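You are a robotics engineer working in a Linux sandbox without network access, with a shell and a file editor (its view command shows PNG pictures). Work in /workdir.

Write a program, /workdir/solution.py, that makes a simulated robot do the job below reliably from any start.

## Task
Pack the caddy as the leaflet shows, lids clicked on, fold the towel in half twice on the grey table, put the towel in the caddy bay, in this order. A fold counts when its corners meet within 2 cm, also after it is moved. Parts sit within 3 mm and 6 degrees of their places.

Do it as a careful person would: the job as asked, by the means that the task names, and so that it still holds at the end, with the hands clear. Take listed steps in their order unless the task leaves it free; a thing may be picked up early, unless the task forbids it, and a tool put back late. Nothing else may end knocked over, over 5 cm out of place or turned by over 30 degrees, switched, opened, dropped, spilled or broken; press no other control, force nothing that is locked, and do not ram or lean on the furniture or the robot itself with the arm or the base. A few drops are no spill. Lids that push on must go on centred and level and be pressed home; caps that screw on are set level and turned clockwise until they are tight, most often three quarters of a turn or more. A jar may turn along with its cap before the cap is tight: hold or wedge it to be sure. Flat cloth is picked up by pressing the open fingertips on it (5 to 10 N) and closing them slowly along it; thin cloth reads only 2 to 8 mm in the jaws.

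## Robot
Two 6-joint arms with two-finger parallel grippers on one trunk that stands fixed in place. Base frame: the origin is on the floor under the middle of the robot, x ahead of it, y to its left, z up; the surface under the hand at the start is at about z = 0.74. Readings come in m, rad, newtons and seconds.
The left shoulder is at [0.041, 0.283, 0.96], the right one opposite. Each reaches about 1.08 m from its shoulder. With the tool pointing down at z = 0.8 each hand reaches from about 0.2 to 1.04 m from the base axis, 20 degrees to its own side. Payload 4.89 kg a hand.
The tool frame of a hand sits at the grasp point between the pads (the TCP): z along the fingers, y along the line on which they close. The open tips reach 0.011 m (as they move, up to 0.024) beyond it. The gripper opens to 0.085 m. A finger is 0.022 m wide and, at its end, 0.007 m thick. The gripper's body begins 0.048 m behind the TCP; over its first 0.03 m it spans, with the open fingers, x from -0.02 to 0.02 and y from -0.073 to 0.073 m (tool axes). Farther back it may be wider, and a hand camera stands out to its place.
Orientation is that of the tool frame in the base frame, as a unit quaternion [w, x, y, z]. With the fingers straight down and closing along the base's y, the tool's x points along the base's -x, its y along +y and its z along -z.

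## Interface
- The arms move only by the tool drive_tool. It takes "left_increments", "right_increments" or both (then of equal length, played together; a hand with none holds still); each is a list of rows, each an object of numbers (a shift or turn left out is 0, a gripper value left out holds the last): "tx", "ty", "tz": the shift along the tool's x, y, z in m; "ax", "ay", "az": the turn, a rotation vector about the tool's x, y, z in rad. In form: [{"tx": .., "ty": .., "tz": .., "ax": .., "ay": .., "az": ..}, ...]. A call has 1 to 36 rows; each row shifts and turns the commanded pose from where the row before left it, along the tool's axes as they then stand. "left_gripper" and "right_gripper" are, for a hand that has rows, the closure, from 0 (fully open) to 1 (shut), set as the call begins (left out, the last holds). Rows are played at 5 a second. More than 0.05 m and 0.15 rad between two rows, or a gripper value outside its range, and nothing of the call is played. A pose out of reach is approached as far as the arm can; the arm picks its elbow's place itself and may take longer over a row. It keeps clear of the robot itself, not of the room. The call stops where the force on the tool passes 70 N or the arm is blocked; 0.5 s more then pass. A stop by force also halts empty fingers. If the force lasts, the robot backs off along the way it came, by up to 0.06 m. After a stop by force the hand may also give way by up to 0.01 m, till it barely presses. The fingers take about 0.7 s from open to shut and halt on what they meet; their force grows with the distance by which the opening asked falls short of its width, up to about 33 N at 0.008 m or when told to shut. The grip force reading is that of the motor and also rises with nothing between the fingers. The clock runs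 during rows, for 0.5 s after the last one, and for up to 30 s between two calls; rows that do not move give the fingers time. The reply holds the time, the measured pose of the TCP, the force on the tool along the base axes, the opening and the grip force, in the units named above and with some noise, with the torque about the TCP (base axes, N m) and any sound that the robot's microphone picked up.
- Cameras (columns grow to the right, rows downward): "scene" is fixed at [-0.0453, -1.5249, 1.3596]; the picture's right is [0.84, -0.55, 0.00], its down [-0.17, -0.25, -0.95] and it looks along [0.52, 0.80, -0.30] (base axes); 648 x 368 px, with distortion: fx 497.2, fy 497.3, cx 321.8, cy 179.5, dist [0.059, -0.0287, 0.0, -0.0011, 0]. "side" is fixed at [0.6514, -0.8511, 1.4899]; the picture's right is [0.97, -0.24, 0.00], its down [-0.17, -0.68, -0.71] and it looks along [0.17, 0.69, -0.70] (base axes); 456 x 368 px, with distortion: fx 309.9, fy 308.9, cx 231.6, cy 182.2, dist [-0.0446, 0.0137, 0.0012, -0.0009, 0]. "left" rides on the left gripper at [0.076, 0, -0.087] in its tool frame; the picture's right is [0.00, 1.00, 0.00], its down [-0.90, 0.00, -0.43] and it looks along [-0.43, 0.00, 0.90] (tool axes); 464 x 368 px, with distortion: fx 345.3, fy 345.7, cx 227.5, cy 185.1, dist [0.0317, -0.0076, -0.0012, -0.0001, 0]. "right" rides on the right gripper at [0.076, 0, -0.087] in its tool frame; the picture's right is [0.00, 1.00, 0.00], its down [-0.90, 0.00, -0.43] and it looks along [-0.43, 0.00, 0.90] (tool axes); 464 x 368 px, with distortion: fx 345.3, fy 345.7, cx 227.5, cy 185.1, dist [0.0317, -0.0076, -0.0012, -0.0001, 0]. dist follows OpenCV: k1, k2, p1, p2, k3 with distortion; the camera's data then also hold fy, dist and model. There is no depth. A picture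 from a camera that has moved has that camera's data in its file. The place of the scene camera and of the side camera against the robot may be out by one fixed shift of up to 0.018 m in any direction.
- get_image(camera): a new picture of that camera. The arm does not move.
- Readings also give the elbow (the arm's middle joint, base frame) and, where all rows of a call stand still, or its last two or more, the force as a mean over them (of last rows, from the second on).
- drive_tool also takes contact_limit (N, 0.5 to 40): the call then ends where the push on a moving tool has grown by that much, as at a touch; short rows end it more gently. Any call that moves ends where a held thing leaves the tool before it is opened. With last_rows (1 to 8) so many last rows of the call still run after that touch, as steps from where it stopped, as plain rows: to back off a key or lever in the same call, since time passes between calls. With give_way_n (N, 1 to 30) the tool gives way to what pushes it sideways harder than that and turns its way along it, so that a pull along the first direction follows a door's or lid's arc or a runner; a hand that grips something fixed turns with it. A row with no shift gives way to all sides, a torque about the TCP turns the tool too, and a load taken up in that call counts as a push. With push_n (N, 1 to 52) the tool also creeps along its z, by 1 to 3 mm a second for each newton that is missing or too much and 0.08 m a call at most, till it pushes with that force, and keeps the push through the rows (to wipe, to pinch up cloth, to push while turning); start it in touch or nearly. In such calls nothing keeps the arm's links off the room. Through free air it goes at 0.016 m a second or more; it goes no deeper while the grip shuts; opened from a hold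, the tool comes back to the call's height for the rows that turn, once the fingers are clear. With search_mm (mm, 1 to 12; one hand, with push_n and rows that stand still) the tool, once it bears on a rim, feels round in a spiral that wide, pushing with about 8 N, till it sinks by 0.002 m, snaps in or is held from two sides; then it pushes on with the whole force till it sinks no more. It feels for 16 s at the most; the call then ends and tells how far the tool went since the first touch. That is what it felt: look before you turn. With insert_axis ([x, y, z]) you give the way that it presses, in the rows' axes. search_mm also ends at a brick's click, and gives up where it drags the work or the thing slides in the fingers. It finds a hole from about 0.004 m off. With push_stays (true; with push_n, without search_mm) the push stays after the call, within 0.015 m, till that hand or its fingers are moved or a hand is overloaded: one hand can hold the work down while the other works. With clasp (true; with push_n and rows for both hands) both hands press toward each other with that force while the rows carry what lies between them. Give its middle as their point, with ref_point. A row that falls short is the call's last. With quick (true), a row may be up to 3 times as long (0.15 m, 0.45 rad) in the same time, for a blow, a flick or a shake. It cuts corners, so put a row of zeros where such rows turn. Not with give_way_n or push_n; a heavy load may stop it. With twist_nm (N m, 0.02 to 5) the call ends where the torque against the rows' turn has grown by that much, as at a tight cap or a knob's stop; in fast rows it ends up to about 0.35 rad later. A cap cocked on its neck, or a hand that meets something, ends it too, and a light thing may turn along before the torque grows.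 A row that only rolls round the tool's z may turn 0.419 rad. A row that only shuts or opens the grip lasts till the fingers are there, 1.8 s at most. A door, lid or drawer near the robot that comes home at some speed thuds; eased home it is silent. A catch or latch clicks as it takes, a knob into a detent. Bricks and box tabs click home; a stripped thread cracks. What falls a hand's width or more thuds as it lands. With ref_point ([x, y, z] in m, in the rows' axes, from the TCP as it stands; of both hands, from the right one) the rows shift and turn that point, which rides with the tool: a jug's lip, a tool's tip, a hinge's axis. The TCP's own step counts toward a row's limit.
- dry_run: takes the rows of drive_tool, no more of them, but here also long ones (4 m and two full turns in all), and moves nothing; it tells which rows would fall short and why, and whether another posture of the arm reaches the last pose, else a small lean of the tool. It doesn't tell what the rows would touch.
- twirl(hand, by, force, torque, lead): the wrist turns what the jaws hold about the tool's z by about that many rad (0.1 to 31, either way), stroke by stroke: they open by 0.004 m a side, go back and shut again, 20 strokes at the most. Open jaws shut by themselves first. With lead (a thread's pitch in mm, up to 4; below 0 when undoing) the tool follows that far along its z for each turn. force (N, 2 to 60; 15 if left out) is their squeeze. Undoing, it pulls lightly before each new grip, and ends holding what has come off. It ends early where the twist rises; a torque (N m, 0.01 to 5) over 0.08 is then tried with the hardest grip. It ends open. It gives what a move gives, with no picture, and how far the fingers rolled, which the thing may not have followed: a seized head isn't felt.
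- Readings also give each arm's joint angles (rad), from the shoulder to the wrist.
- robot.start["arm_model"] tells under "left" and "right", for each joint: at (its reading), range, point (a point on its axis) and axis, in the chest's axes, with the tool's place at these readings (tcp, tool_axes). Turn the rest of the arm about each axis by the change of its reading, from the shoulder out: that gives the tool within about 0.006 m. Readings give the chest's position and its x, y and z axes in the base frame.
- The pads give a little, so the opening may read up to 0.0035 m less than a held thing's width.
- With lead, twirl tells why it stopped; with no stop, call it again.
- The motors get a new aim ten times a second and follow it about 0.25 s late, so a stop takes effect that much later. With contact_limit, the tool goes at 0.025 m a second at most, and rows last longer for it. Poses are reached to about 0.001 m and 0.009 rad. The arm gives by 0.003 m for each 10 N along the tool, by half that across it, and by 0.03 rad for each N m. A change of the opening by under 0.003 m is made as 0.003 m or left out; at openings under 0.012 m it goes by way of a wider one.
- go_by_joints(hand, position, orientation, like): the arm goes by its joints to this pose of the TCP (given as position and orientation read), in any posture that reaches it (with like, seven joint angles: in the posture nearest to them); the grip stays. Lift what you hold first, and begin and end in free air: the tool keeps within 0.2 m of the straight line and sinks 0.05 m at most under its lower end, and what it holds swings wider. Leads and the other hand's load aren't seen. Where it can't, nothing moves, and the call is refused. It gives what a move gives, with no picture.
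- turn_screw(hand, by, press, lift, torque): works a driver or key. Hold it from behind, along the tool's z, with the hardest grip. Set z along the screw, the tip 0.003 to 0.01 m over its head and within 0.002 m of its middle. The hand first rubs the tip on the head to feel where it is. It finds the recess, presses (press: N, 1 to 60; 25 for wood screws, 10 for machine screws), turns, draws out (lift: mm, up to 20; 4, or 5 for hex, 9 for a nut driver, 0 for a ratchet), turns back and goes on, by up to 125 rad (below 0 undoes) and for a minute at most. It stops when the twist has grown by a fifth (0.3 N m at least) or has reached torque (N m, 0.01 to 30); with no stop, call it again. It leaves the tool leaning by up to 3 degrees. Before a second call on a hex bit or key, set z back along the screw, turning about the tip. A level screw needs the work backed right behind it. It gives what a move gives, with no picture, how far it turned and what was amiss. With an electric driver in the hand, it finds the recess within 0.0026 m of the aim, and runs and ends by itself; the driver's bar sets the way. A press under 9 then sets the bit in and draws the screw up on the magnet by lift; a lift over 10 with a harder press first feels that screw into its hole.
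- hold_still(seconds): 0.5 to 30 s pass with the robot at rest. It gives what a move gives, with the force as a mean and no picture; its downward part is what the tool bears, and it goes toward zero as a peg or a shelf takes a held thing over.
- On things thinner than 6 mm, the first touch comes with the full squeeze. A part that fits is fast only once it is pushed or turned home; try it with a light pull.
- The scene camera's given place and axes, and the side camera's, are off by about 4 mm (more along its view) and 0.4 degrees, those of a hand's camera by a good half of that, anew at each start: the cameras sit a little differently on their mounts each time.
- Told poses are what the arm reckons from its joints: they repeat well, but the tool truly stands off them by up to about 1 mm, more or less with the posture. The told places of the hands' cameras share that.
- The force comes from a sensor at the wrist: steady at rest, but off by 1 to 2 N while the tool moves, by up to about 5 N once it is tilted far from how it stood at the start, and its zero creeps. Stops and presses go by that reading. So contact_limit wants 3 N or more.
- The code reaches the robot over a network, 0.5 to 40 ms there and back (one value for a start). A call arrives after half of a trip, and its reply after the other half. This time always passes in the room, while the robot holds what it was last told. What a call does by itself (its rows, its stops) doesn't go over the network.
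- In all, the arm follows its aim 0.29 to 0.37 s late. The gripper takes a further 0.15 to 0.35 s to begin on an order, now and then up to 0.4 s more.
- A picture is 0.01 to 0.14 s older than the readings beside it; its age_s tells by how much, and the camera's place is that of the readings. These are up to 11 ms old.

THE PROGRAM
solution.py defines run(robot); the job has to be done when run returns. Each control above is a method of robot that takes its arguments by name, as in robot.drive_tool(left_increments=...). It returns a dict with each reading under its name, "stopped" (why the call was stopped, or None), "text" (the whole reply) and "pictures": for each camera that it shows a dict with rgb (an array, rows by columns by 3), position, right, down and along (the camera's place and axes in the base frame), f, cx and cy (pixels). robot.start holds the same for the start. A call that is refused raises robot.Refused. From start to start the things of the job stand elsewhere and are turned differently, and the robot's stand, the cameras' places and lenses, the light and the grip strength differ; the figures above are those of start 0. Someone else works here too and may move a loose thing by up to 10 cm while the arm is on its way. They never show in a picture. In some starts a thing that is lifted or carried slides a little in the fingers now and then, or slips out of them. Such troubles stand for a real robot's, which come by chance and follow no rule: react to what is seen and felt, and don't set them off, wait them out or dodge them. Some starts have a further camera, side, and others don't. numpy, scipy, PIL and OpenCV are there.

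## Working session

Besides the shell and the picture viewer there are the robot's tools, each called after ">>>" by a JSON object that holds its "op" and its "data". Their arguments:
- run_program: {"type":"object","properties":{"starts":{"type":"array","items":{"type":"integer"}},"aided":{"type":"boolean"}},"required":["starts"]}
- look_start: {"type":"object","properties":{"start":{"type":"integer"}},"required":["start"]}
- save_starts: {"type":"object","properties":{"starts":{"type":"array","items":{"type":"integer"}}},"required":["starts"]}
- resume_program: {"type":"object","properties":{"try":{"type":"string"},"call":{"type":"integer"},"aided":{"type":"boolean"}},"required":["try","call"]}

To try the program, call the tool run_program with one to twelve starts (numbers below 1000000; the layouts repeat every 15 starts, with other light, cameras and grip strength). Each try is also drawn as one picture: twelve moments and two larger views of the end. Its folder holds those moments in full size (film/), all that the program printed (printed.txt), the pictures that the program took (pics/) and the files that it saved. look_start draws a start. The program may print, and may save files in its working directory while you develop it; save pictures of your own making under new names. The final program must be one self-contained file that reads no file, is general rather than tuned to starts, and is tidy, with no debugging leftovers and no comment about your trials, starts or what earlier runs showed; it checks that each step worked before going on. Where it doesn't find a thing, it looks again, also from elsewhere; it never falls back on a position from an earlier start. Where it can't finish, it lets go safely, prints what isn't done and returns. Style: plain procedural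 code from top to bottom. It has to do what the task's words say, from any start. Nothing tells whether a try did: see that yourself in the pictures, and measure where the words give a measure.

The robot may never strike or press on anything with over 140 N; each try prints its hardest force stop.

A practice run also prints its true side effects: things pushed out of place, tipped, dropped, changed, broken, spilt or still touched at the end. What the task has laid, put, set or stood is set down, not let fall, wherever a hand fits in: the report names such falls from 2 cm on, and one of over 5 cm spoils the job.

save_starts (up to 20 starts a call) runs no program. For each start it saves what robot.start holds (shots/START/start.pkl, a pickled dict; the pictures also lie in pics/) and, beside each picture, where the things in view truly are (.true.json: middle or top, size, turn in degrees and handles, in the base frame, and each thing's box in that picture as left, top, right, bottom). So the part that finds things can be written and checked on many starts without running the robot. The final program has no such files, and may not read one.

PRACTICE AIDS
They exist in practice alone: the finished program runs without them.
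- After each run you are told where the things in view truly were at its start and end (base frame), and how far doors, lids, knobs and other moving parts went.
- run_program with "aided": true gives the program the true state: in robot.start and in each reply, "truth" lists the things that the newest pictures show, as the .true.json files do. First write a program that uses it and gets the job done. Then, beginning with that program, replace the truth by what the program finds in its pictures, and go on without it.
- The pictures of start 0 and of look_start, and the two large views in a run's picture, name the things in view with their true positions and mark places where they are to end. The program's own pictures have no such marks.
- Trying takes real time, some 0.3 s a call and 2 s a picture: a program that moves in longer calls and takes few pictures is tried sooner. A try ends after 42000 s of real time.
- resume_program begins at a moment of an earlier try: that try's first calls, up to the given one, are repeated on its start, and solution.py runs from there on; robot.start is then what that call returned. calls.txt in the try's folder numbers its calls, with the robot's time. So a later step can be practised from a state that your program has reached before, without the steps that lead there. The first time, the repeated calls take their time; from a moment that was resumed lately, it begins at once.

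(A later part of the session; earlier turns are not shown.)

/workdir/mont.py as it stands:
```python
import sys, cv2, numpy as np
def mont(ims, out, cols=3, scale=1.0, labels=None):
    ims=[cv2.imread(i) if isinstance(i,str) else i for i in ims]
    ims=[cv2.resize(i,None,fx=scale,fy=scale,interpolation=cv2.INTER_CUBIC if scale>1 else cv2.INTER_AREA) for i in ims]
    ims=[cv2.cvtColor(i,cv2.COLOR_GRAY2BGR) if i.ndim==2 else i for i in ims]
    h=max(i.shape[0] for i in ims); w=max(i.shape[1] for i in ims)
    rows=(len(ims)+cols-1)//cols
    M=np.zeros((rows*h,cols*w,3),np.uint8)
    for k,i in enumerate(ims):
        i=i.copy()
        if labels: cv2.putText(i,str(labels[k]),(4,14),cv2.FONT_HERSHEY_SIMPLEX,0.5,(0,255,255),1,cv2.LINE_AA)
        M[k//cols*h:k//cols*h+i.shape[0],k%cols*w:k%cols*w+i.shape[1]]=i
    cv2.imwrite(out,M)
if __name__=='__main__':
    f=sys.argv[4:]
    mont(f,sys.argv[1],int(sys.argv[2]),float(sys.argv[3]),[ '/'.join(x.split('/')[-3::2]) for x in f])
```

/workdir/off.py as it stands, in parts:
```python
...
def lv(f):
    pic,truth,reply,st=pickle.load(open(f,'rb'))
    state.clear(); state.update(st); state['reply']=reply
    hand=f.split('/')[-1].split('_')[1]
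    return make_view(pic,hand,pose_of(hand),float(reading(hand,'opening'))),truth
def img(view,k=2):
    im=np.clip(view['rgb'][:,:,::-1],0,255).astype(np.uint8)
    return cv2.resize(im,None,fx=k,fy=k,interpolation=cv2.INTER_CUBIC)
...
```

```bash
cd /workdir && for s in 48 49 52 53 55 57 58 59 51 54; do echo "== $s $(grep variant runs/016_start$s/log.txt | cut -c20-100)"; grep -E "PEEK (fold1|fold2|end|over|far let go|in bay)" runs/016_start$s/log.txt | tail -7 | cut -c15-200; done
```

```text
== 48 nt 9 {'inset2': 0.028, 'offset': 0.03, 'tilt3': 45, 'again': False} middle 0.0200
PEEK over [[585, 152, 32], [585, -110, 38], [584, -116, -7], [585, 155, -7]] d [262, 271, 39, 45, 269, 271] open 0.5100 top 38 tips [[608, 123, 29], [608, -83, 28]]
PEEK fold1 [[578, 155, 2], [576, -114, 10], [585, -116, -7], [585, 156, -7]] d [269, 271, 11, 19, 271, 272] open 0.5100 top 12 tips []
PEEK over [[584, -108, 42], [576, -110, 10], [585, -112, -8], [592, -115, 42]] d [33, 50, 11, 20, 36, 51] open 0.2400 top 49 tips [[609, -91, 33], [766, -85, 22]]
PEEK far let go [[583, -108, 42], [576, -109, 10], [585, -112, -7], [592, -115, 42]] d [33, 49, 11, 19, 36, 50] open 0.2600 top 42 tips [[609, -91, 33]]
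PEEK fold2 [[578, -119, 17], [574, -107, 10], [584, -110, -9], [585, -123, 27]] d [14, 28, 13, 22, 26, 38] open 0.2700 top 37 tips []
PEEK in bay [[805, -532, 62], [785, -535, 64], [789, -529, 56], [797, -528, 65]] d [20, 17, 9, 11, 14, 12] open 0.2400 top 66 tips [[771, -516, 46]]
PEEK end [[802, -551, 17], [780, -557, 14], [786, -552, 7], [791, -547, 28]] d [23, 19, 16, 10, 20, 22] open 0.2500 top 44 tips []
== 49 nt 10 {'inset2': 0.022, 'offset': 0.042, 'tilt3': 45, 'again': False} middle 0.02
PEEK over [[585, 151, 32], [588, -110, 37], [584, -118, -6], [586, 153, -8]] d [261, 272, 40, 44, 267, 271] open 0.5000 top 38 tips [[608, 122, 28], [609, -84, 29]]
PEEK fold1 [[579, 155, 4], [578, -114, 11], [584, -119, -7], [586, 154, -9]] d [269, 274, 15, 20, 269, 273] open 0.5100 top 14 tips []
PEEK over [[590, -109, 39], [577, -114, 11], [585, -118, -7], [593, -114, 41]] d [31, 47, 6, 20, 34, 49] open 0.2400 top 50 tips [[610, -99, 33], [766, -84, 22]]
PEEK far let go [[590, -109, 39], [578, -114, 11], [584, -119, -7], [593, -114, 41]] d [31, 47, 6, 20, 34, 49] open 0.2500 top 50 tips [[610, -99, 33]]
PEEK fold2 [[586, -123, 16], [578, -114, 12], [584, -119, -7], [591, -126, 29]] d [13, 23, 14, 21, 25, 37] open 0.2600 top 39 tips []
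PEEK in bay [[801, -531, 65], [784, -537, 57], [787, -541, 48], [790, -528, 72]] d [20, 24, 13, 10, 18, 27] open 0.2500 top 72 tips [[755, -521, 46]]
PEEK end [[807, -545, 17], [788, -551, 13], [788, -553, 7], [790, -548, 33]] d [20, 23, 24, 6, 20, 27] open 0.2700 top 40 tips []
== 52 nt 13 {'inset2': 0.028, 'offset': 0.03, 'tilt3': 35, 'again': False} middle 0.020
PEEK over [[585, 153, 32], [585, -109, 36], [585, -118, -6], [585, 154, -6]] d [262, 274, 38, 43, 266, 272] open 0.5000 top 38 tips [[608, 124, 28], [610, -81, 28]]
PEEK fold1 [[579, 155, 6], [579, -113, -2], [586, -118, -6], [585, 155, -6]] d [268, 273, 13, 9, 268, 273] open 0.5100 top 13 tips []
PEEK over [[587, -108, 41], [579, -110, -4], [585, -115, -8], [591, -116, 43]] d [46, 50, 9, 9, 49, 51] open 0.2400 top 44 tips [[609, -92, 34], [769, -84, 22]]
PEEK far let go [[587, -108, 41], [579, -110, -4], [585, -115, -7], [591, -116, 43]] d [46, 49, 9, 8, 49, 50] open 0.2500 top 43 tips [[609, -92, 34]]
PEEK fold2 [[582, -116, 19], [579, -108, -5], [586, -113, -9], [588, -124, 29]] d [25, 28, 14, 9, 39, 40] open 0.2600 top 40 tips []
PEEK in bay [[806, -436, 56], [792, -448, 54], [798, -443, 45], [802, -434, 59]] d [19, 15, 5, 12, 18, 17] open 0.2400 top 59 tips [[777, -430, 34]]
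PEEK end [[807, -457, 18], [788, -470, 9], [793, -466, 7], [797, -454, 33]] d [25, 20, 18, 7, 30, 29] open 0.2600 top 45 tips []
== 53 nt 14 {'inset2': 0.022, 'offset': 0.042, 'tilt3': 35, 'again': False} middle 0.02
PEEK over [[587, 177, -8], [572, -94, -18], [586, -95, 28], [583, 164, 38]] d [272, 274, 48, 48, 264, 259] open 0.5000 top 38 tips [[606, 140, 28], [602, -66, 28]]
PEEK fold1 [[586, 177, -8], [571, -94, -17], [582, -103, 4], [580, 164, 0]] d [272, 280, 16, 25, 259, 267] open 0.5000 top 18 tips []
PEEK over [[589, -105, 39], [567, -92, -12], [581, -102, 5], [584, -87, 41]] d [57, 35, 19, 24, 56, 39] open 0.2600 top 48 tips [[605, -87, 33], [761, -75, 21]]
PEEK far let go [[589, -105, 39], [568, -92, -13], [581, -102, 5], [583, -87, 41]] d [58, 35, 19, 24, 56, 39] open 0.2600 top 47 tips [[605, -87, 33]]
PEEK fold2 [[581, -107, 24], [568, -92, -14], [580, -102, 6], [577, -108, 16]] d [43, 19, 9, 25, 35, 12] open 0.2700 top 42 tips []
PEEK in bay [[769, -458, 53], [765, -480, 57], [776, -473, 39], [782, -471, 50]] d [23, 22, 19, 22, 20, 13] open 0.2600 top 57 tips [[743, -461, 33]]
PEEK end [[771, -480, 32], [761, -505, 14], [773, -488, 12], [782, -486, 21]] d [32, 22, 17, 21, 29, 13] open 0.2800 top 44 tips []
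== 55 nt 1 {'inset2': 0.028, 'offset': 0.03, 'tilt3': 45, 'again': False} middle 0.0378
PEEK over [[584, 168, 32], [584, -93, 35], [583, -99, -9], [584, 170, -8]] d [261, 270, 40, 44, 266, 269] open 0.5200 top 37 tips [[608, 139, 28], [606, -67, 28]]
PEEK fold1 [[577, 172, 3], [578, -99, 2], [583, -99, -9], [584, 171, -9]] d [271, 271, 14, 12, 270, 270] open 0.5200 top 14 tips []
PEEK over [[587, -93, 39], [578, -99, 2], [583, -99, -8], [589, -102, 42]] d [39, 48, 10, 11, 42, 50] open 0.2400 top 48 tips [[606, -78, 33], [762, -69, 23]]
PEEK far let go [[587, -93, 39], [579, -99, 3], [583, -99, -8], [589, -101, 42]] d [37, 48, 9, 12, 40, 50] open 0.2500 top 43 tips [[607, -77, 33]]
PEEK fold2 [[580, -107, 12], [577, -97, 3], [581, -96, -8], [582, -110, 25]] d [14, 23, 13, 12, 26, 36] open 0.2600 top 40 tips []
PEEK in bay [[788, -433, 62], [773, -433, 60], [775, -434, 58], [786, -431, 65]] d [15, 14, 4, 3, 14, 13] open 0.2400 top 66 tips [[763, -417, 47]]
PEEK end [[787, -449, 18], [768, -449, 12], [770, -453, 7], [778, -445, 31]] d [20, 21, 16, 7, 22, 27] open 0.2600 top 45 tips []
== 57 nt 3 {'inset2': 0.028, 'offset': 0.042, 'tilt3': 45, 'again': False} middle 0.022
PEEK over [[584, 151, 31], [583, -108, 37], [585, -116, -9], [581, 154, -6]] d [259, 270, 37, 47, 266, 270] open 0.5100 top 37 tips [[606, 123, 28], [605, -83, 28]]
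PEEK fold1 [[578, 157, 6], [575, -111, 8], [585, -116, -9], [581, 156, -7]] d [268, 274, 13, 20, 267, 272] open 0.5100 top 14 tips []
PEEK over [[586, -108, 39], [577, -108, 10], [584, -113, -6], [588, -112, 42]] d [30, 45, 5, 18, 34, 48] open 0.2400 top 44 tips [[606, -90, 33], [763, -83, 22]]
PEEK far let go [[586, -108, 39], [577, -107, 10], [584, -113, -6], [588, -112, 42]] d [30, 45, 5, 18, 34, 48] open 0.2500 top 42 tips [[606, -90, 33]]
PEEK fold2 [[584, -127, 10], [576, -106, 8], [585, -112, -8], [583, -116, 29]] d [23, 23, 22, 19, 24, 37] open 0.2700 top 39 tips []
PEEK in bay [[794, -452, 61], [772, -459, 62], [777, -455, 55], [776, -447, 74]] d [23, 18, 23, 9, 17, 21] open 0.2500 top 74 tips [[751, -443, 47]]
PEEK end [[795, -466, 16], [773, -479, 15], [779, -473, 7], [777, -469, 35]] d [26, 20, 26, 12, 23, 28] open 0.2700 top 43 tips []
== 58 nt 4 {'inset2': 0.022, 'offset': 0.03, 'tilt3': 35, 'again': False} middle 0.0200
PEEK over [[586, 149, 36], [581, -111, 39], [584, -121, -6], [586, 150, -10]] d [260, 273, 46, 46, 266, 271] open 0.5000 top 39 tips [[607, 121, 28], [607, -86, 28]]
PEEK fold1 [[578, 154, 3], [573, -114, 4], [584, -121, -6], [586, 151, -10]] d [268, 275, 16, 16, 266, 272] open 0.5100 top 15 tips []
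PEEK over [[584, -104, 40], [574, -110, 6], [584, -118, -4], [587, -106, 41]] d [36, 46, 4, 16, 38, 47] open 0.2300 top 42 tips [[605, -100, 33], [762, -86, 23]]
PEEK far let go [[583, -104, 40], [574, -110, 6], [584, -118, -4], [587, -106, 41]] d [36, 46, 5, 16, 38, 47] open 0.2500 top 43 tips [[605, -100, 33]]
PEEK fold2 [[574, -115, 22], [573, -110, 5], [584, -117, -5], [582, -120, 33]] d [18, 29, 14, 16, 31, 38] open 0.2600 top 38 tips []
PEEK in bay [[789, -538, 62], [778, -536, 54], [784, -528, 43], [785, -532, 62]] d [14, 22, 7, 15, 11, 19] open 0.2500 top 62 tips [[763, -517, 34]]
PEEK end [[794, -555, 17], [778, -555, 13], [784, -547, 7], [781, -550, 34]] d [16, 16, 22, 12, 22, 27] open 0.2700 top 41 tips []
== 59 nt 5 {'inset2': 0.028, 'offset': 0.03, 'tilt3': 35, 'again': False} middle 0.0747
PEEK over [[582, -60, -5], [579, 212, 8], [587, 207, 44], [589, -56, 44]] d [272, 272, 50, 37, 271, 263] open 0.5200 top 44 tips [[606, 179, 28], [608, -28, 28]]
PEEK fold1 [[582, -61, -5], [579, 212, 7], [578, 210, 16], [575, -59, 15]] d [273, 272, 21, 9, 271, 269] open 0.5200 top 16 tips []
PEEK over [[580, -56, -5], [590, -62, 39], [607, -45, 31], [573, -53, 15]] d [46, 46, 21, 25, 31, 38] open 0.2400 top 46 tips [[608, -36, 33], [764, -28, 22]]
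PEEK far let go [[580, -56, -5], [588, -61, 38], [606, -45, 32], [573, -53, 15]] d [44, 47, 21, 25, 29, 38] open 0.2500 top 42 tips [[607, -36, 33]]
PEEK fold2 [[579, -54, -6], [585, -65, 18], [584, -52, 13], [571, -53, 8]] d [27, 20, 16, 14, 21, 14] open 0.2600 top 38 tips []
PEEK in bay [[774, -392, 45], [786, -385, 54], [785, -393, 53], [766, -395, 52]] d [17, 14, 11, 8, 22, 19] open 0.2500 top 55 tips [[758, -379, 33]]
PEEK end [[769, -413, 7], [778, -405, 21], [783, -407, 7], [762, -417, 14]] d [18, 15, 11, 15, 21, 24] open 0.2600 top 44 tips []
== 51 nt 12 {'inset2': 0.022, 'offset': 0.03, 'tilt3': 35, 'again': True} middle 0.0661
PEEK over [[581, -71, -3], [581, 198, 14], [592, 200, 32], [590, -64, 45]] d [270, 273, 49, 21, 264, 264] open 0.5200 top 45 tips [[610, 169, 29], [608, -38, 28]]
PEEK fold1 [[581, -71, -3], [579, 201, 5], [577, 201, 11], [575, -67, 12]] d [272, 272, 17, 6, 268, 268] open 0.5200 top 13 tips []
PEEK over [[580, -69, -2], [589, -71, 39], [607, -59, 31], [575, -65, 13]] d [42, 44, 16, 23, 30, 37] open 0.2300 top 46 tips [[607, -53, 33], [764, -38, 22]]
PEEK far let go [[580, -69, -2], [589, -71, 39], [607, -59, 31], [575, -65, 13]] d [42, 44, 16, 23, 30, 37] open 0.2600 top 44 tips [[607, -52, 33]]
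PEEK fold2 [[578, -67, -4], [585, -79, 20], [584, -65, 13], [572, -64, 6]] d [28, 18, 12, 16, 24, 14] open 0.2600 top 38 tips []
PEEK in bay [[787, -405, 47], [780, -405, 59], [775, -408, 59], [779, -408, 54]] d [14, 17, 11, 6, 6, 6] open 0.2300 top 60 tips [[768, -394, 37]]
PEEK end [[780, -428, 8], [780, -419, 25], [777, -423, 18], [766, -432, 14]] d [19, 12, 16, 9, 22, 15] open 0.2500 top 50 tips []
== 54 nt 0 {'inset2': 0.022, 'offset': 0.03, 'tilt3': 45, 'again': True} middle 0.0200
PEEK over [[585, -109, 38], [585, 152, 39], [581, 158, -1], [581, -116, -3]] d [261, 270, 42, 41, 271, 274] open 0.5200 top 39 tips [[607, 123, 28], [610, -82, 29]]
PEEK fold1 [[575, -113, 2], [573, 156, 6], [581, 158, -2], [581, -116, -3]] d [269, 271, 8, 11, 272, 274] open 0.5200 top 16 tips []
PEEK over [[575, -113, 1], [580, -102, 42], [590, -114, 40], [581, -116, -3]] d [43, 42, 8, 16, 47, 44] open 0.2300 top 51 tips [[605, -95, 33], [764, -82, 22]]
PEEK far let go [[576, -111, 1], [578, -101, 43], [589, -114, 40], [582, -114, -3]] d [43, 41, 8, 17, 48, 44] open 0.2500 top 51 tips [[604, -95, 33]]
PEEK fold2 [[576, -111, 1], [576, -118, 8], [583, -122, 15], [582, -114, -3]] d [10, 19, 8, 11, 13, 20] open 0.2600 top 36 tips []
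PEEK in bay [[765, -583, 59], [776, -584, 64], [773, -578, 64], [767, -579, 53]] d [12, 11, 7, 7, 15, 13] open 0.2400 top 65 tips [[748, -567, 46]]
PEEK end [[763, -604, 11], [774, -603, 16], [764, -595, 24], [767, -598, 7]] d [12, 16, 8, 15, 12, 18] open 0.2600 top 43 tips []
```

```bash
cd /workdir && cat tc.py; ls runs/016_start48 | tail -70 | tr '\n' ' '
```

```text
import sys,re
run=sys.argv[1]
for s in sys.argv[2].split(','):
    L=open(f'runs/{run}_start{s}/log.txt').read().split('PACKED')[-1].splitlines()
    print('==',s); n=0
    lo,hi=(int(x) for x in sys.argv[3].split('-')) if len(sys.argv)>3 else (0,9999)
    for l in L:
        m=re.match(r'\[ *[\d.]+ c(\d+)\] *(.*)',l)
        if not m or not lo<=int(m[1])<=hi: continue
        t=m[2].replace('array(','').replace(')','').replace('(','')
        if t.startswith('holding'):
            v=re.findall(r"'(\w)\w+', ([\d.]+), \[([^\]]*)\]",t); t='   h '+' '.join(f"{a}{float(b)*1000:.1f}[{','.join(str(round(float(x))) for x in c.split(','))}]" for a,b,c in v)
            print(t,end=''); continue
        if t.startswith(('heap corners','triangle corners','variant','!')) and len(sys.argv)<5: continue
        t=re.sub(r'(\d\.\d{3})\d+',r'\1',t).replace(', ',',').replace('PEEK ','')
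        t=re.sub(r' +',' ',t); t=re.sub(r' open [\d.]+','',t)
        print('\n'+m[1],t[:170],end='')
    print()
259_right_centre_bottles.pkl 286_right_centre_bottles.pkl 299_right_centre_bottles.pkl 300_left_locate.pkl 302_right_locate.pkl 304_right_locate.pkl 306_right_locate.pkl 308_right_locate.pkl 310_right_locate.pkl 312_right_pick.pkl 324_right_pick.pkl 332_right_stow_watch.pkl 345_right_stow_watch.pkl 347_right_stow_watch.pkl 349_right_towel_on_table.pkl 350_left_towel_on_table.pkl 352_left_survey.pkl 353_left_survey.png 355_left_edge_near.pkl 362_right_pinched.png 367_right_trail.pkl 368_scene_trailed.png 370_right_edge_near.pkl 377_scene_pinched.png 380_scene_hang2.png 382_scene_draped.png 387_right_lay_triangle.pkl 389_right_edge_near.pkl 396_scene_pinched.png 399_scene_hang2.png 401_scene_draped.png 405_left_survey.pkl 407_right_survey.pkl 408_right_hem.png 410_scene_under.png 415_left_clasped.png 416_right_clasped.png 417_scene_clasped.png 420_scene_hang2.png 422_scene_draped.png 424_left_first_fold.pkl 425_right_first_fold.pkl 426_scene_back.png 428_scene_over.png 430_scene_opened.png 433_right_survey.pkl 434_right_fold1.png 437_scene_under.png 442_left_clasped.png 443_scene_clasped.png 445_right_edge_near.pkl 453_scene_pinched.png 455_scene_over.png 459_right_farletgo.png 461_scene_opened.png 464_right_survey.pkl 465_right_fold2.png 467_left_under.png 472_right_clasped.png 473_left_clasped.png 476_left_inbay.png 480_right_stow_towel.pkl 481_right_end.png calls.txt film film.png log.txt pics printed.txt solution.py 
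```

```bash
cd /workdir; python3 mont.py v/a.png 4 1.0 runs/016_start49/*_right_fold2.png runs/016_start49/*left_under.png runs/016_start49/*_right_end.png runs/016_start49/*left_inbay.png runs/016_start54/*_right_fold2.png runs/016_start54/*_right_end.png; ls runs/016_start49/film
```

```text
00_0s.png
01_50s.png
02_86s.png
03_150s.png
04_239s.png
05_333s.png
06_494s.png
07_541s.png
08_575s.png
09_586s.png
10_620s.png
11_670s.png
```

View /workdir/v/a.png

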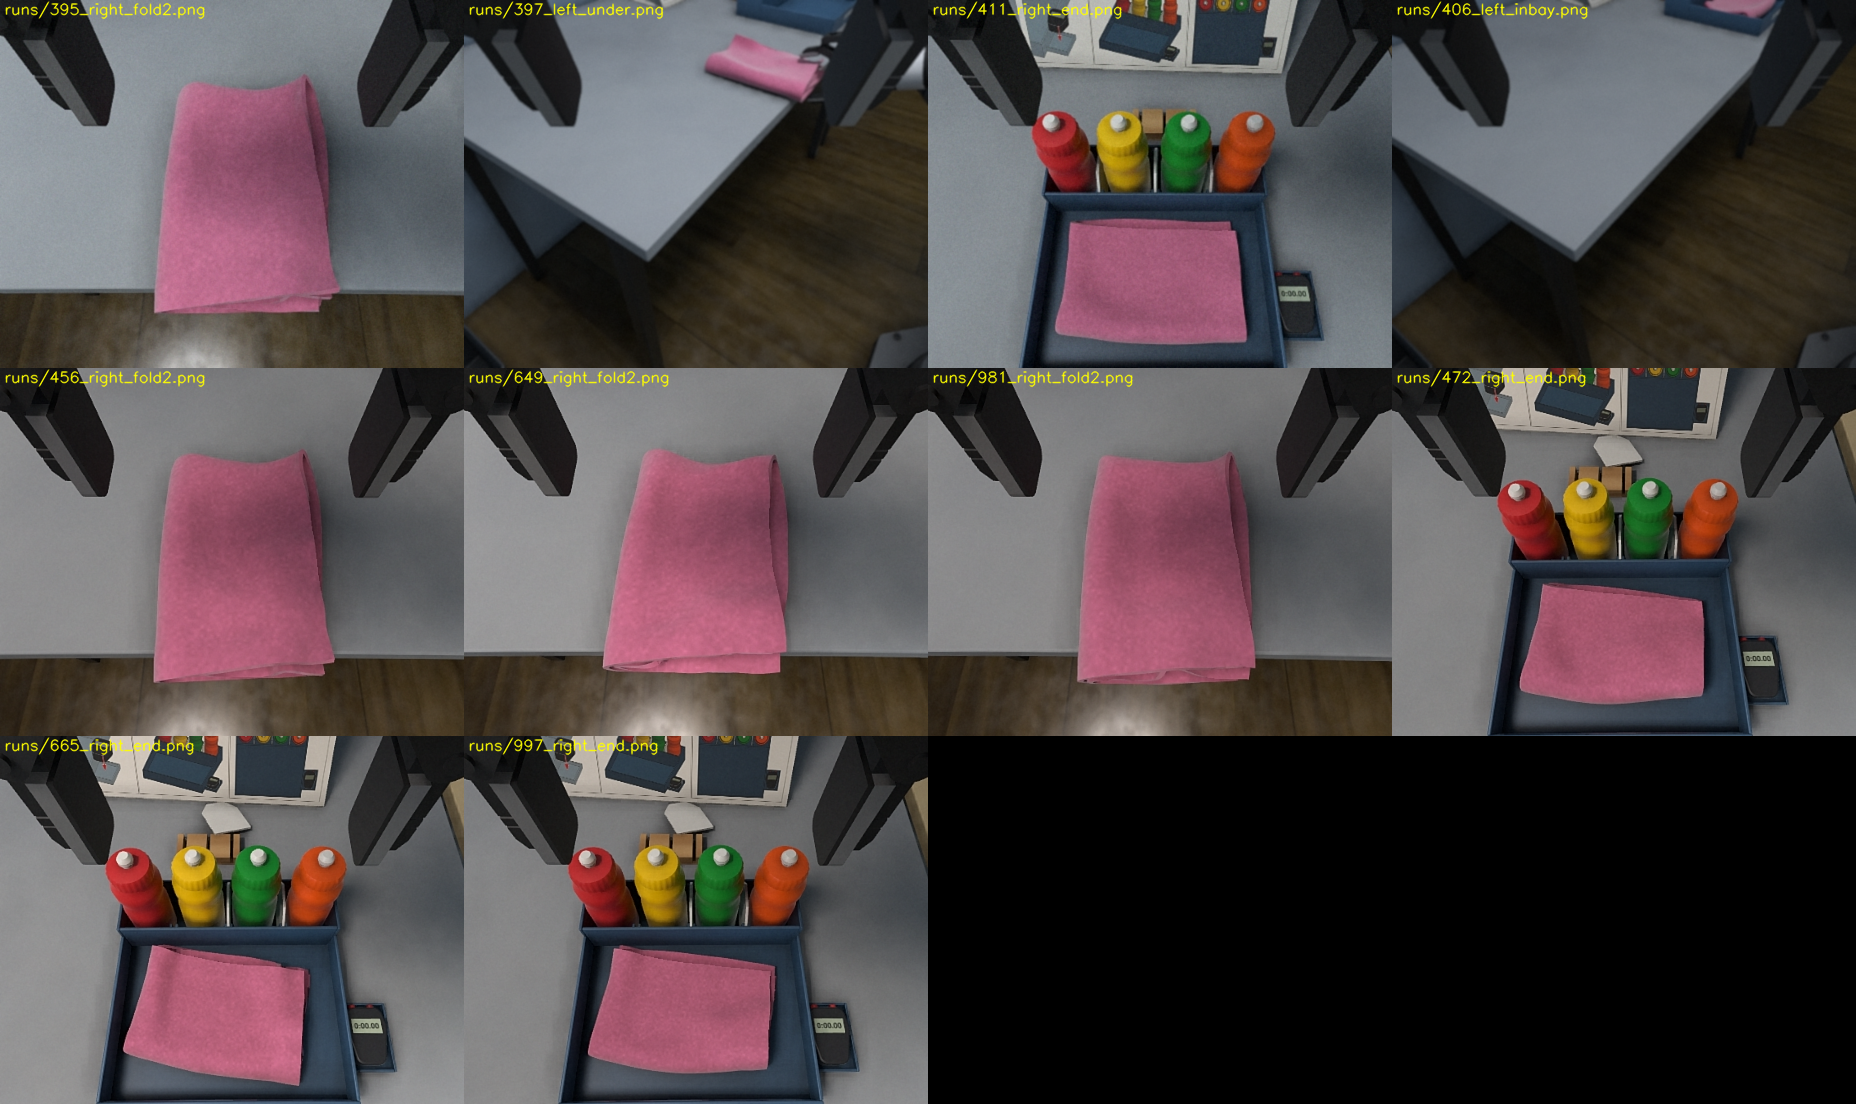

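View /workdir/runs/016_start49/film.png

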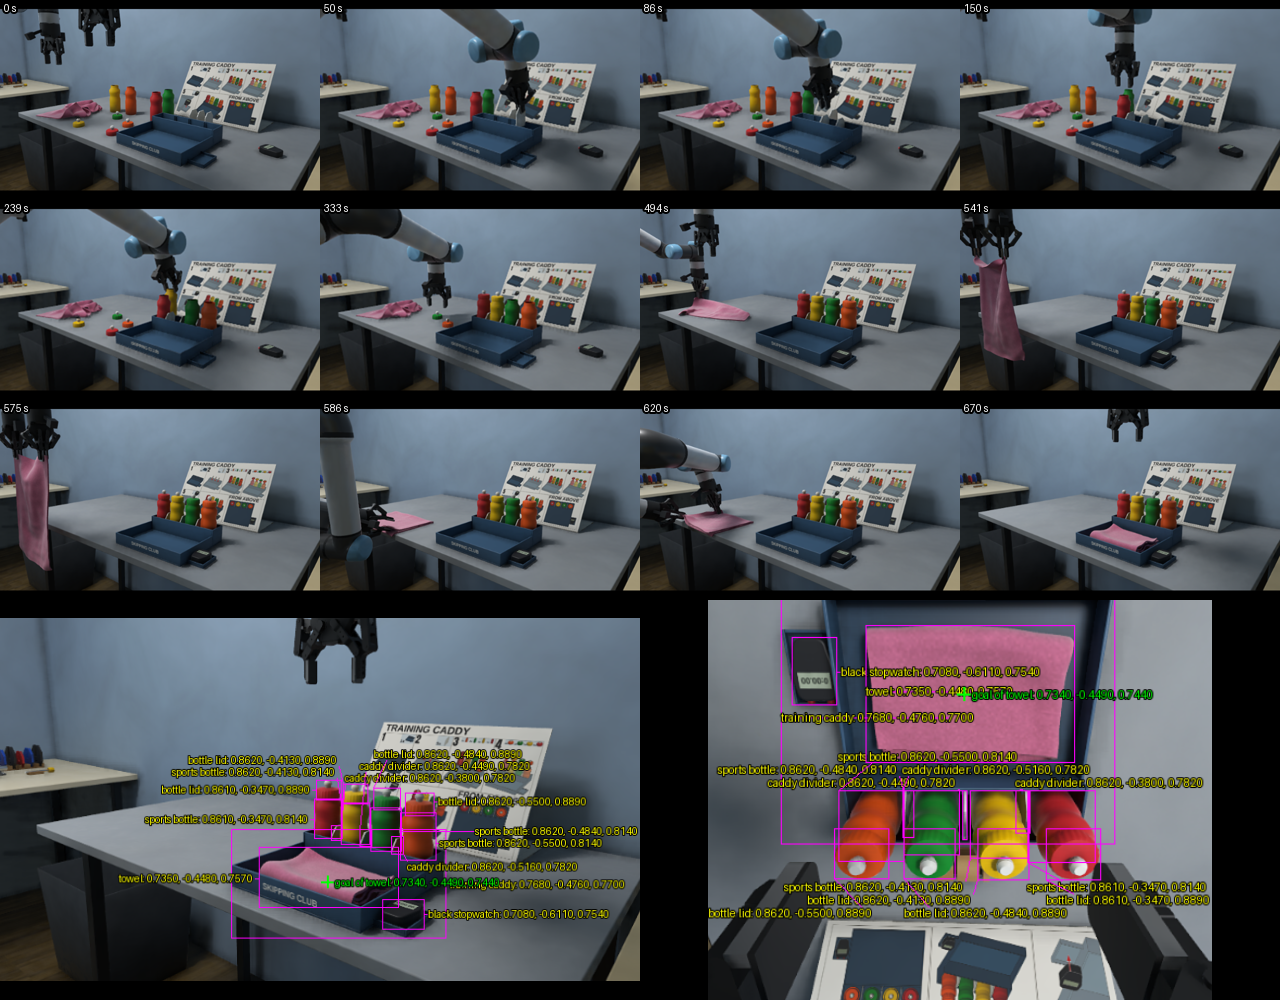

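```bash
cd /workdir && python3 tc.py 016 50 0-600 x | cut -c1-230; python3 tc.py 016 56 0-385 x | cut -c1-230
```

```text
== 50

360 variant 11 {'inset2': 0.028,'offset': 0.042,'tilt3': 45,'again': False} middle 0.066
366 survey [[863,450,4],[872,287,3],[744,201,3],[622,431,3]] d [163,276,242,154,289,260] top 61 tips []
366 near corners [0.622 0.427] [0.716 0.209] 0.237 area 0.461
366 heap corners [[0.619,0.428],84,0.17,[0.861,0.448 ],60,0.42,[0.912,0.29 ],98,0.68,[0.917,0.327],160,0.96,[0.779,0.213],144,1.1]
368 close look [ 1.921 -1.237]
370 pressed 0.003 [-0.9 0.2 3. ]
375 pinched [[863,450,4],[872,287,3],[744,201,3],[655,414,2]] d [163,276,211,154,251,231] top 61 tips [[655,413,2]]   h l4.8[-1,0,5]   h l4.4[0,0,0]   h l4.4[0,0,0]
381 trailed [[816,64,3],[736,28,5],[657,262,3],[825,445,38]] d [88,254,383,247,428,251] top 53 tips [[822,443,38]]
381 trail length 0.423 [0.737 0.028]
383 close look [0.714 0.619 ]
385 pressed 0.004 [-0.2 0. 3. ]
390 pinched [[817,66,3],[732,65,8],[658,263,3],[825,445,39]] d [85,253,381,211,392,250] top 54 tips [[822,443,38],[734,66,3]]   h r6.1[-2,-4,6] l4.4[0,0,0]   h r2.1[0,1,-1] l4.4[0,0,0]   h r2.1[0,1,0] l4.4[0,0,0]
393 hang2 [[629,63,-111],[515,-42,116],[446,191,-33],[520,360,112]] d [275,237,387,285,402,235] top 127 tips [[516,360,111],[516,-43,110]]   h r2.1[-1,1,0] l4.4[0,0,0]
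395 draped [[634,63,3],[855,-42,17],[762,165,17],[860,359,12]] d [245,164,373,227,401,217] top 55 tips [[856,359,12],[855,-43,12]]   h l4.4[0,1,0]
400 triangle corners [[0.631,0.073],0.363,91,0.11]   h l4.4[0,0,-1]   h l4.4[0,0,0]
406 trailed [[812,74,26],[663,28,14],[662,267,3],[826,449,42]] d [156,246,376,239,452,248] top 57 tips [[823,447,42]]
411 close look [-4.285 1.571]
413 pressed 0.005 [-0.3 0.1 2.8]
419 pinched [[812,74,26],[689,46,22],[661,266,3],[821,462,3]] d [126,245,389,223,437,253] top 40 tips [[682,59,5]]   h l4.0[0,-1,6]   h l3.6[0,0,0]   h l3.2[0,0,0]
425 trailed [[791,285,3],[835,447,60],[786,95,21],[659,36,3]] d [177,191,282,358,451,141] top 60 tips [[821,446,40]]
425 trail length 0.441 [0.661 0.034]
427 close look [-0.714 1.571]
429 pressed 0.004 [0. 0.6 2.2]
434 pinched [[791,285,3],[834,446,60],[786,96,21],[679,66,3]] d [176,190,246,355,414,113] top 60 tips [[821,446,40],[679,68,2]]   h r5.7[-2,-2,6] l3.2[0,0,0]   h r5.7[0,0,-1] l3.2[0,-1,0]   h r5.3[0,1,0] l3.2[0,0,0]
437 hang2 [[557,246,-105],[529,354,131],[617,83,-82],[518,-43,110]] d [261,175,362,356,398,250] top 131 tips [[516,360,110],[516,-43,109]]   h r5.3[0,0,0] l3.2[-1,0,3]
439 draped [[660,252,5],[868,350,32],[663,59,6],[856,-42,12]] d [232,193,353,357,393,218] top 38 tips [[855,356,13],[855,-43,11]]   h l3.2[0,1,-1]
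444 triangle corners [[0.661,0.253],0.219,91,0.12,[0.661,0.062],0.351,93,0.13]
446 close look [3.619 0.248]
448 pressed 0.004 [-0.8 0.1 2.6]
453 pinched [[695,242,14],[869,365,38],[660,65,7],[898,-55,11]] d [214,181,360,367,422,267] top 38 tips [[855,357,19],[700,244,3]]   h r3.6[1,1,6] l3.2[0,1,0]   h r3.2[0,0,0] l2.7[0,0,0]   h r3.2[0,2,0] l2.7[0,-2,0]
456 hang2 [[515,-44,299],[522,186,307],[506,47,-62],[470,-17,-107]] d [230,372,409,395,464,86] top 307 tips [[515,175,286],[516,-41,286]]   h r3.2[0,3,0] l3.2[-1,-2,5]
458 draped [[956,-45,22],[955,185,34],[601,46,3],[566,-29,-1]] d [230,367,391,382,445,83] top 34 tips [[948,173,13],[961,-41,11]]
462 near corners [0.570 0.132] [ 0.565 -0.031 ] 0.163 area 0.737
462 Trying again: the towel doesn't lie open
469 survey [[979,-45,3],[984,170,10],[601,46,3],[566,-29,3]] d [215,389,413,403,463,83] top 29 tips []
469 near corners [0.572 0.134] [ 0.568 -0.032] 0.166 area 0.736
469 heap corners [[ 0.978 ,-0.049],94,0.12,[0.982,0.182],45,1.09,[ 0.565,-0.033],97,10.2,[0.569 ,0.133],96,10.2]
471 close look [-0.333 3.628]
473 pressed 0.001 [-0.3 0.1 4.7]
478 pinched [[957,-29,2],[992,165,8],[606,43,3],[574,-35,14]] d [197,358,383,405,463,85] top 27 tips [[950,-20,3]]   h l4.8[3,-3,13]
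480 ! haul<trail<spread<do_towel ['stopped in row 3 left hand: the held thing left the tool; the commanded pose is now the measured one']
480 Trying again: the towel slipped or caught: stopped in row 3 left hand: the held thing left the tool; the commanded pose is now the measured one
487 survey [[982,-51,3],[992,165,8],[606,43,3],[574,-35,14]] d [216,388,408,405,463,85] top 27 tips []
487 near corners [0.576 0.129] [ 0.575 -0.04 ] 0.169 area 0.755
487 heap corners [[ 0.984,-0.054],90,0.2,[0.997,0.184],68,0.44,[0.574,0.130],97,10.18,[ 0.572,-0.041],99,10.25]
489 close look [-14.250 -4.539]
491 pressed 0.009 [ 0.7 -0.7 3.3]
497 pinched [[982,-51,3],[969,146,20],[606,43,3],[574,-35,14]] d [198,388,408,378,435,85] top 26 tips [[954,154,6]]   h l6.1[1,2,4]   h l4.4[0,0,0]   h l4.4[0,0,0]
503 trailed [[669,315,3],[802,445,51],[795,104,14],[699,50,3]] d [192,246,267,343,411,111] top 62 tips [[822,446,40]]
503 trail length 0.415 [0.701 0.049]
508 close look [-3.958 1.5 ]
510 pressed 0.006 [-0.2 -0.2 2.7]
516 pinched [[669,315,3],[865,466,42],[795,104,13],[711,85,3]] d [250,246,234,370,413,87] top 42 tips [[711,86,4]]   h l4.8[0,-2,5]   h l4.8[0,0,-1]   h l4.4[0,0,0]
522 trailed [[703,125,9],[686,47,6],[849,227,3],[821,445,40]] d [80,178,342,243,422,223] top 48 tips [[820,446,39]]
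522 trail length 0.421 [0.686 0.046]
524 close look [0.476 0.238]
526 pressed 0.004 [-0.5 -0.9 2.3]
531 pinched [[703,126,8],[693,81,13],[849,227,3],[821,445,40]] d [46,178,342,214,387,223] top 48 tips [[820,445,39],[698,82,2]]   h r4.0[0,-1,5] l4.4[0,0,0]   h r4.0[0,0,0] l4.4[0,0,0]   h r3.6[0,1,0] l4.8[0,0,0]
534 hang2 [[575,91,-104],[514,-44,121],[571,249,-105],[517,358,111]] d [269,158,348,374,402,248] top 121 tips [[516,359,110],[517,-43,110]]   h r3.6[-1,0,0] l4.8[-2,0,2]
536 draped [[648,80,3],[853,-43,23],[652,257,5],[855,355,12]] d [240,177,344,362,398,226] top 33 tips [[855,356,11],[856,-43,13]]   h l4.4[0,1,-1]
541 triangle corners [[0.647,0.088],0.338,92,0.12,[0.661,0.266],0.213,91,0.11]   h l4.4[0,0,-1]   h l4.4[0,0,0]
547 trailed [[715,137,13],[659,60,7],[898,220,3],[826,446,42]] d [95,201,330,288,422,240] top 52 tips [[824,447,42]]
552 close look [-3.75 1.458]
554 pressed 0.003 [-0.7 -0.7 3.2]
559 pinched [[715,137,9],[666,93,10],[898,220,3],[833,481,17]] d [66,201,364,265,422,269] top 34 tips [[665,96,2]]   h l5.3[0,-2,6]   h l5.3[0,0,-1]   h l5.3[0,0,0]
565 trailed [[778,383,3],[823,447,51],[729,235,3],[749,6,18]] d [92,156,378,237,448,230] top 51 tips [[821,448,42]]
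565 trail length 0.452 [0.754 0. ]
567 close look [-2.562 3.25 ]
569 pressed 0.004 [-0.9 -1.2 2.3]
574 pinched [[778,383,3],[823,447,51],[729,236,3],[748,36,18]] d [92,155,349,236,419,201] top 51 tips [[821,447,42],[748,40,2]]   h r4.4[-1,-2,7] l5.3[0,0,0]   h r4.4[0,0,0] l5.3[0,0,0]   h r4.4[0,-1,0] l4.8[0,0,1]
577 hang2 [[632,260,-85],[518,358,122],[464,53,-102],[516,-43,127]] d [256,267,388,382,401,254] top 127 tips [[517,359,112],[517,-44,110]]   h r4.4[-1,0,0] l4.8[0,0,1]
579 draped [[667,266,3],[857,356,22],[624,51,3],[855,-42,28]] d [211,219,362,384,398,250] top 28 tips [[856,357,12],[855,-43,11]]   h l4.8[0,1,0]
584 triangle corners [[0.674,0.269],0.201,94,0.11,[0.624,0.053],0.381,92,0.11]   h l4.8[0,0,0]   h l4.8[0,-1,0]
590 trailed [[802,374,3],[823,446,50],[718,231,3],[767,-2,17]] d [89,166,378,244,453,239] top 50 tips [[821,447,40]]
593 Trying again: can't make out a short side of the towel
600 survey [[802,374,3],[829,468,4],[718,231,3],[767,-2,17]] d [98,166,378,262,474,239] top 36 tips []
600 near corners [0.804 0.443] [0.702 0.038] 0.417 area 0.467
600 heap corners [[ 0.769,-0.011],92,0.15,[0.829,0.466],98,0.22,[0.882,0.427],112,0.3]
== 56

313 variant 2 {'inset2': 0.022,'offset': 0.042,'tilt3': 45,'again': False} middle 0.077
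319 survey [[860,486,3],[942,344,6],[829,285,43],[651,443,3]] d [164,207,213,133,307,241] top 60 tips []
319 near corners [0.651 0.443] [0.73 0.309] 0.155 area 0.418
319 heap corners [[0.647 ,0.442],80,0.21,[0.798,0.262],105,0.33,[0.968,0.359],64,0.51,[0.846,0.282],149,0.79]
321 close look [ 6.625 -0.113]
323 pressed 0.003 [-0.9 -0.2 2.2]
328 pinched [[860,486,3],[942,344,6],[825,280,38],[688,435,3]] d [164,212,179,137,270,210] top 61 tips [[689,431,2]]   h l4.4[-1,0,5]   h l4.4[0,0,0]   h l4.4[0,0,0]
334 trailed [[874,84,3],[707,37,10],[657,274,3],[825,459,42]] d [174,288,380,242,439,253] top 54 tips [[820,459,41]]
334 trail length 0.436 [0.708 0.037]
336 close look [0.296 0.629]
338 pressed 0.003 [ 0.2 -0.5 2.2]
343 pinched [[874,85,3],[716,72,13],[658,275,3],[825,459,42]] d [159,288,379,211,403,252] top 54 tips [[820,458,41],[718,74,2]]   h l4.4[0,0,0] r2.9[0,0,5]   h l4.4[-1,0,0] r2.5[1,1,-1]   h l4.4[0,0,1] r2.5[0,1,0]
346 hang2 [[609,66,-117],[513,-33,121],[428,191,-16],[519,368,111]] d [275,242,389,276,401,236] top 122 tips [[514,370,110],[514,-32,110]]   h l4.4[0,0,0] r2.5[0,0,0]
348 draped [[634,75,3],[854,-33,25],[761,169,8],[860,368,13]] d [246,158,370,223,401,222] top 49 tips [[855,370,12],[855,-33,14]]   h l4.4[-2,0,1]
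353 triangle corners [[0.891,0.139],0.233,117,0.35,[0.631,0.093],0.355,91,0.11]
355 close look [-9.750 -1.572]
357 pressed 0.016 [1.2 0.9 3.1]
363 pinched [[633,94,3],[872,-42,3],[780,175,8],[860,371,21]] d [275,168,359,236,414,212] top 49 tips [[855,370,20],[847,155,11]]   h l4.4[-1,1,1] r4.4[1,-1,2]   h l4.0[0,0,0] r4.4[0,0,-1]   h l4.4[0,0,0] r4.4[0,0,0]
366 hang2 [[497,82,-70],[577,-70,45],[469,-36,205],[516,188,289]] d [207,301,375,196,360,244] top 302 tips [[515,184,287],[515,-28,288]]   h l4.4[0,0,1] r4.4[-1,0,2]
368 draped [[599,78,3],[720,-166,3],[873,-33,8],[946,189,12]] d [272,296,364,203,421,234] top 27 tips [[945,186,11],[959,-27,11]]
372 near corners [0.599 0.076] [ 0.716 -0.164] 0.268 area 0.795
374 Trying again: a corner of the towel isn't square
381 survey [[599,78,3],[720,-166,3],[866,-31,8],[904,232,4]] d [272,288,342,199,438,266] top 23 tips []
381 near corners [0.6 0.076] [ 0.715 -0.165 ] 0.267 area 0.795
383 Trying again: a corner of the towel isn't square
```

```bash
cd /workdir && cat off.py mont.py; ls runs/016_start50 | grep -E "^(3[6-9]|[4-8][0-9])[0-9]_" | tr '\n' ' '
```

```text
import pickle,cv2,numpy as np,glob,sys
np.set_printoptions(precision=4,suppress=True,linewidth=200)
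exec(open('/workdir/final.py').read())
from mont import mont
def lv(f):
    pic,truth,reply,st=pickle.load(open(f,'rb'))
    state.clear(); state.update(st); state['reply']=reply
    hand=f.split('/')[-1].split('_')[1]
    return make_view(pic,hand,pose_of(hand),float(reading(hand,'opening'))),truth
def img(view,k=2):
    im=np.clip(view['rgb'][:,:,::-1],0,255).astype(np.uint8)
    return cv2.resize(im,None,fx=k,fy=k,interpolation=cv2.INTER_CUBIC)
def dots(im,px,col=(0,255,255),k=2,r=1):
    for p in np.reshape(px,(-1,2)):
        if np.isfinite(p).all() and np.abs(p).max()<5000: cv2.circle(im,tuple(np.round(((p+.5)*k-.5)*8).astype(int)),r*8,col,-1,shift=3)
def tr(truth,name): return [t for t in truth if name in t['name']]
note=peek=lambda *a:None
import sys, cv2, numpy as np
def mont(ims, out, cols=3, scale=1.0, labels=None):
    ims=[cv2.imread(i) if isinstance(i,str) else i for i in ims]
    ims=[cv2.resize(i,None,fx=scale,fy=scale,interpolation=cv2.INTER_CUBIC if scale>1 else cv2.INTER_AREA) for i in ims]
    ims=[cv2.cvtColor(i,cv2.COLOR_GRAY2BGR) if i.ndim==2 else i for i in ims]
    h=max(i.shape[0] for i in ims); w=max(i.shape[1] for i in ims)
    rows=(len(ims)+cols-1)//cols
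    M=np.zeros((rows*h,cols*w,3),np.uint8)
    for k,i in enumerate(ims):
        i=i.copy()
        if labels: cv2.putText(i,str(labels[k]),(4,14),cv2.FONT_HERSHEY_SIMPLEX,0.5,(0,255,255),1,cv2.LINE_AA)
        M[k//cols*h:k//cols*h+i.shape[0],k%cols*w:k%cols*w+i.shape[1]]=i
    cv2.imwrite(out,M)
if __name__=='__main__':
    f=sys.argv[4:]
    mont(f,sys.argv[1],int(sys.argv[2]),float(sys.argv[3]),[ '/'.join(x.split('/')[-3::2]) for x in f])
360_right_stow_watch.pkl 362_right_towel_on_table.pkl 363_left_towel_on_table.pkl 365_left_survey.pkl 366_left_survey.png 368_left_edge_near.pkl 375_right_pinched.png 380_right_trail.pkl 381_scene_trailed.png 383_right_edge_near.pkl 390_scene_pinched.png 393_scene_hang2.png 395_scene_draped.png 400_right_lay_triangle.pkl 405_right_trail.pkl 406_scene_trailed.png 411_left_edge_near.pkl 419_right_pinched.png 424_right_trail.pkl 425_scene_trailed.png 427_right_edge_near.pkl 434_scene_pinched.png 437_scene_hang2.png 439_scene_draped.png 444_right_lay_triangle.pkl 446_right_edge_near.pkl 453_scene_pinched.png 456_scene_hang2.png 458_scene_draped.png 462_left_survey.pkl 465_right_towel_on_table.pkl 466_left_towel_on_table.pkl 468_left_survey.pkl 469_left_survey.png 471_left_edge_near.pkl 478_right_pinched.png 483_right_towel_on_table.pkl 484_left_towel_on_table.pkl 486_left_survey.pkl 487_left_survey.png 489_left_edge_near.pkl 497_right_pinched.png 502_right_trail.pkl 503_scene_trailed.png 508_left_edge_near.pkl 516_right_pinched.png 521_right_trail.pkl 522_scene_trailed.png 524_right_edge_near.pkl 531_scene_pinched.png 534_scene_hang2.png 536_scene_draped.png 541_right_lay_triangle.pkl 546_right_trail.pkl 547_scene_trailed.png 552_left_edge_near.pkl 559_right_pinched.png 564_right_trail.pkl 565_scene_trailed.png 567_right_edge_near.pkl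 574_scene_pinched.png 577_scene_hang2.png 579_scene_draped.png 584_right_lay_triangle.pkl 589_right_trail.pkl 590_scene_trailed.png 596_right_towel_on_table.pkl 597_left_towel_on_table.pkl 599_left_survey.pkl 600_left_survey.png 602_left_edge_near.pkl 609_right_pinched.png 614_right_trail.pkl 615_scene_trailed.png 617_right_edge_near.pkl 624_scene_pinched.png 627_scene_hang2.png 629_scene_draped.png 634_right_lay_triangle.pkl 639_right_trail.pkl 640_scene_trailed.png 645_left_edge_near.pkl 652_right_pinched.png 657_right_trail.pkl 658_scene_trailed.png 663_left_edge_near.pkl 670_right_pinched.png 675_right_trail.pkl 676_scene_trailed.png 678_right_edge_near.pkl 686_scene_pinched.png 689_scene_hang2.png 691_scene_draped.png 696_right_lay_triangle.pkl 701_right_trail.pkl 702_scene_trailed.png 708_right_towel_on_table.pkl 709_left_towel_on_table.pkl 711_left_survey.pkl 712_left_survey.png 714_left_edge_near.pkl 722_right_pinched.png 727_right_trail.pkl 728_scene_trailed.png 733_left_edge_near.pkl 740_right_pinched.png 745_right_trail.pkl 746_scene_trailed.png 748_right_edge_near.pkl 756_scene_pinched.png 759_scene_hang2.png 761_scene_draped.png 766_right_lay_triangle.pkl 771_right_trail.pkl 772_scene_trailed.png 777_left_edge_near.pkl 785_right_pinched.png 790_right_trail.pkl 791_scene_trailed.png 797_right_towel_on_table.pkl 798_left_towel_on_table.pkl 800_left_survey.pkl 801_left_survey.png 803_left_edge_near.pkl 811_right_pinched.png 816_right_trail.pkl 817_scene_trailed.png 822_left_edge_near.pkl 830_right_pinched.png 835_right_trail.pkl 836_scene_trailed.png 841_left_edge_near.pkl 849_right_pinched.png 854_right_trail.pkl 855_scene_trailed.png 
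```

```bash
cd /workdir && cat > t_s.py <<'E'
from off import *
def tile(f):
    if f.endswith('.pkl'):
        v,t=lv(f); return img(v,1)[::-1,::-1]
    im=cv2.imread(f)
    if '_scene_' in f: im=cv2.resize(im[0:300,0:380],(464,368),interpolation=cv2.INTER_CUBIC)
    return im
d=sys.argv[1]; fs=[glob.glob('runs/%s/%03d_*'%(d,int(n)))[0] for n in sys.argv[3].split(',')]
mont([tile(f) for f in fs],'v/a.png',int(sys.argv[2]),1.0,[f.split('/')[-1] for f in fs])
E
python3 t_s.py 016_start50 4 365,380,393,400,424,437,444,456,462,521,534,541,564,577,584,634
```

```text
(no output)
```

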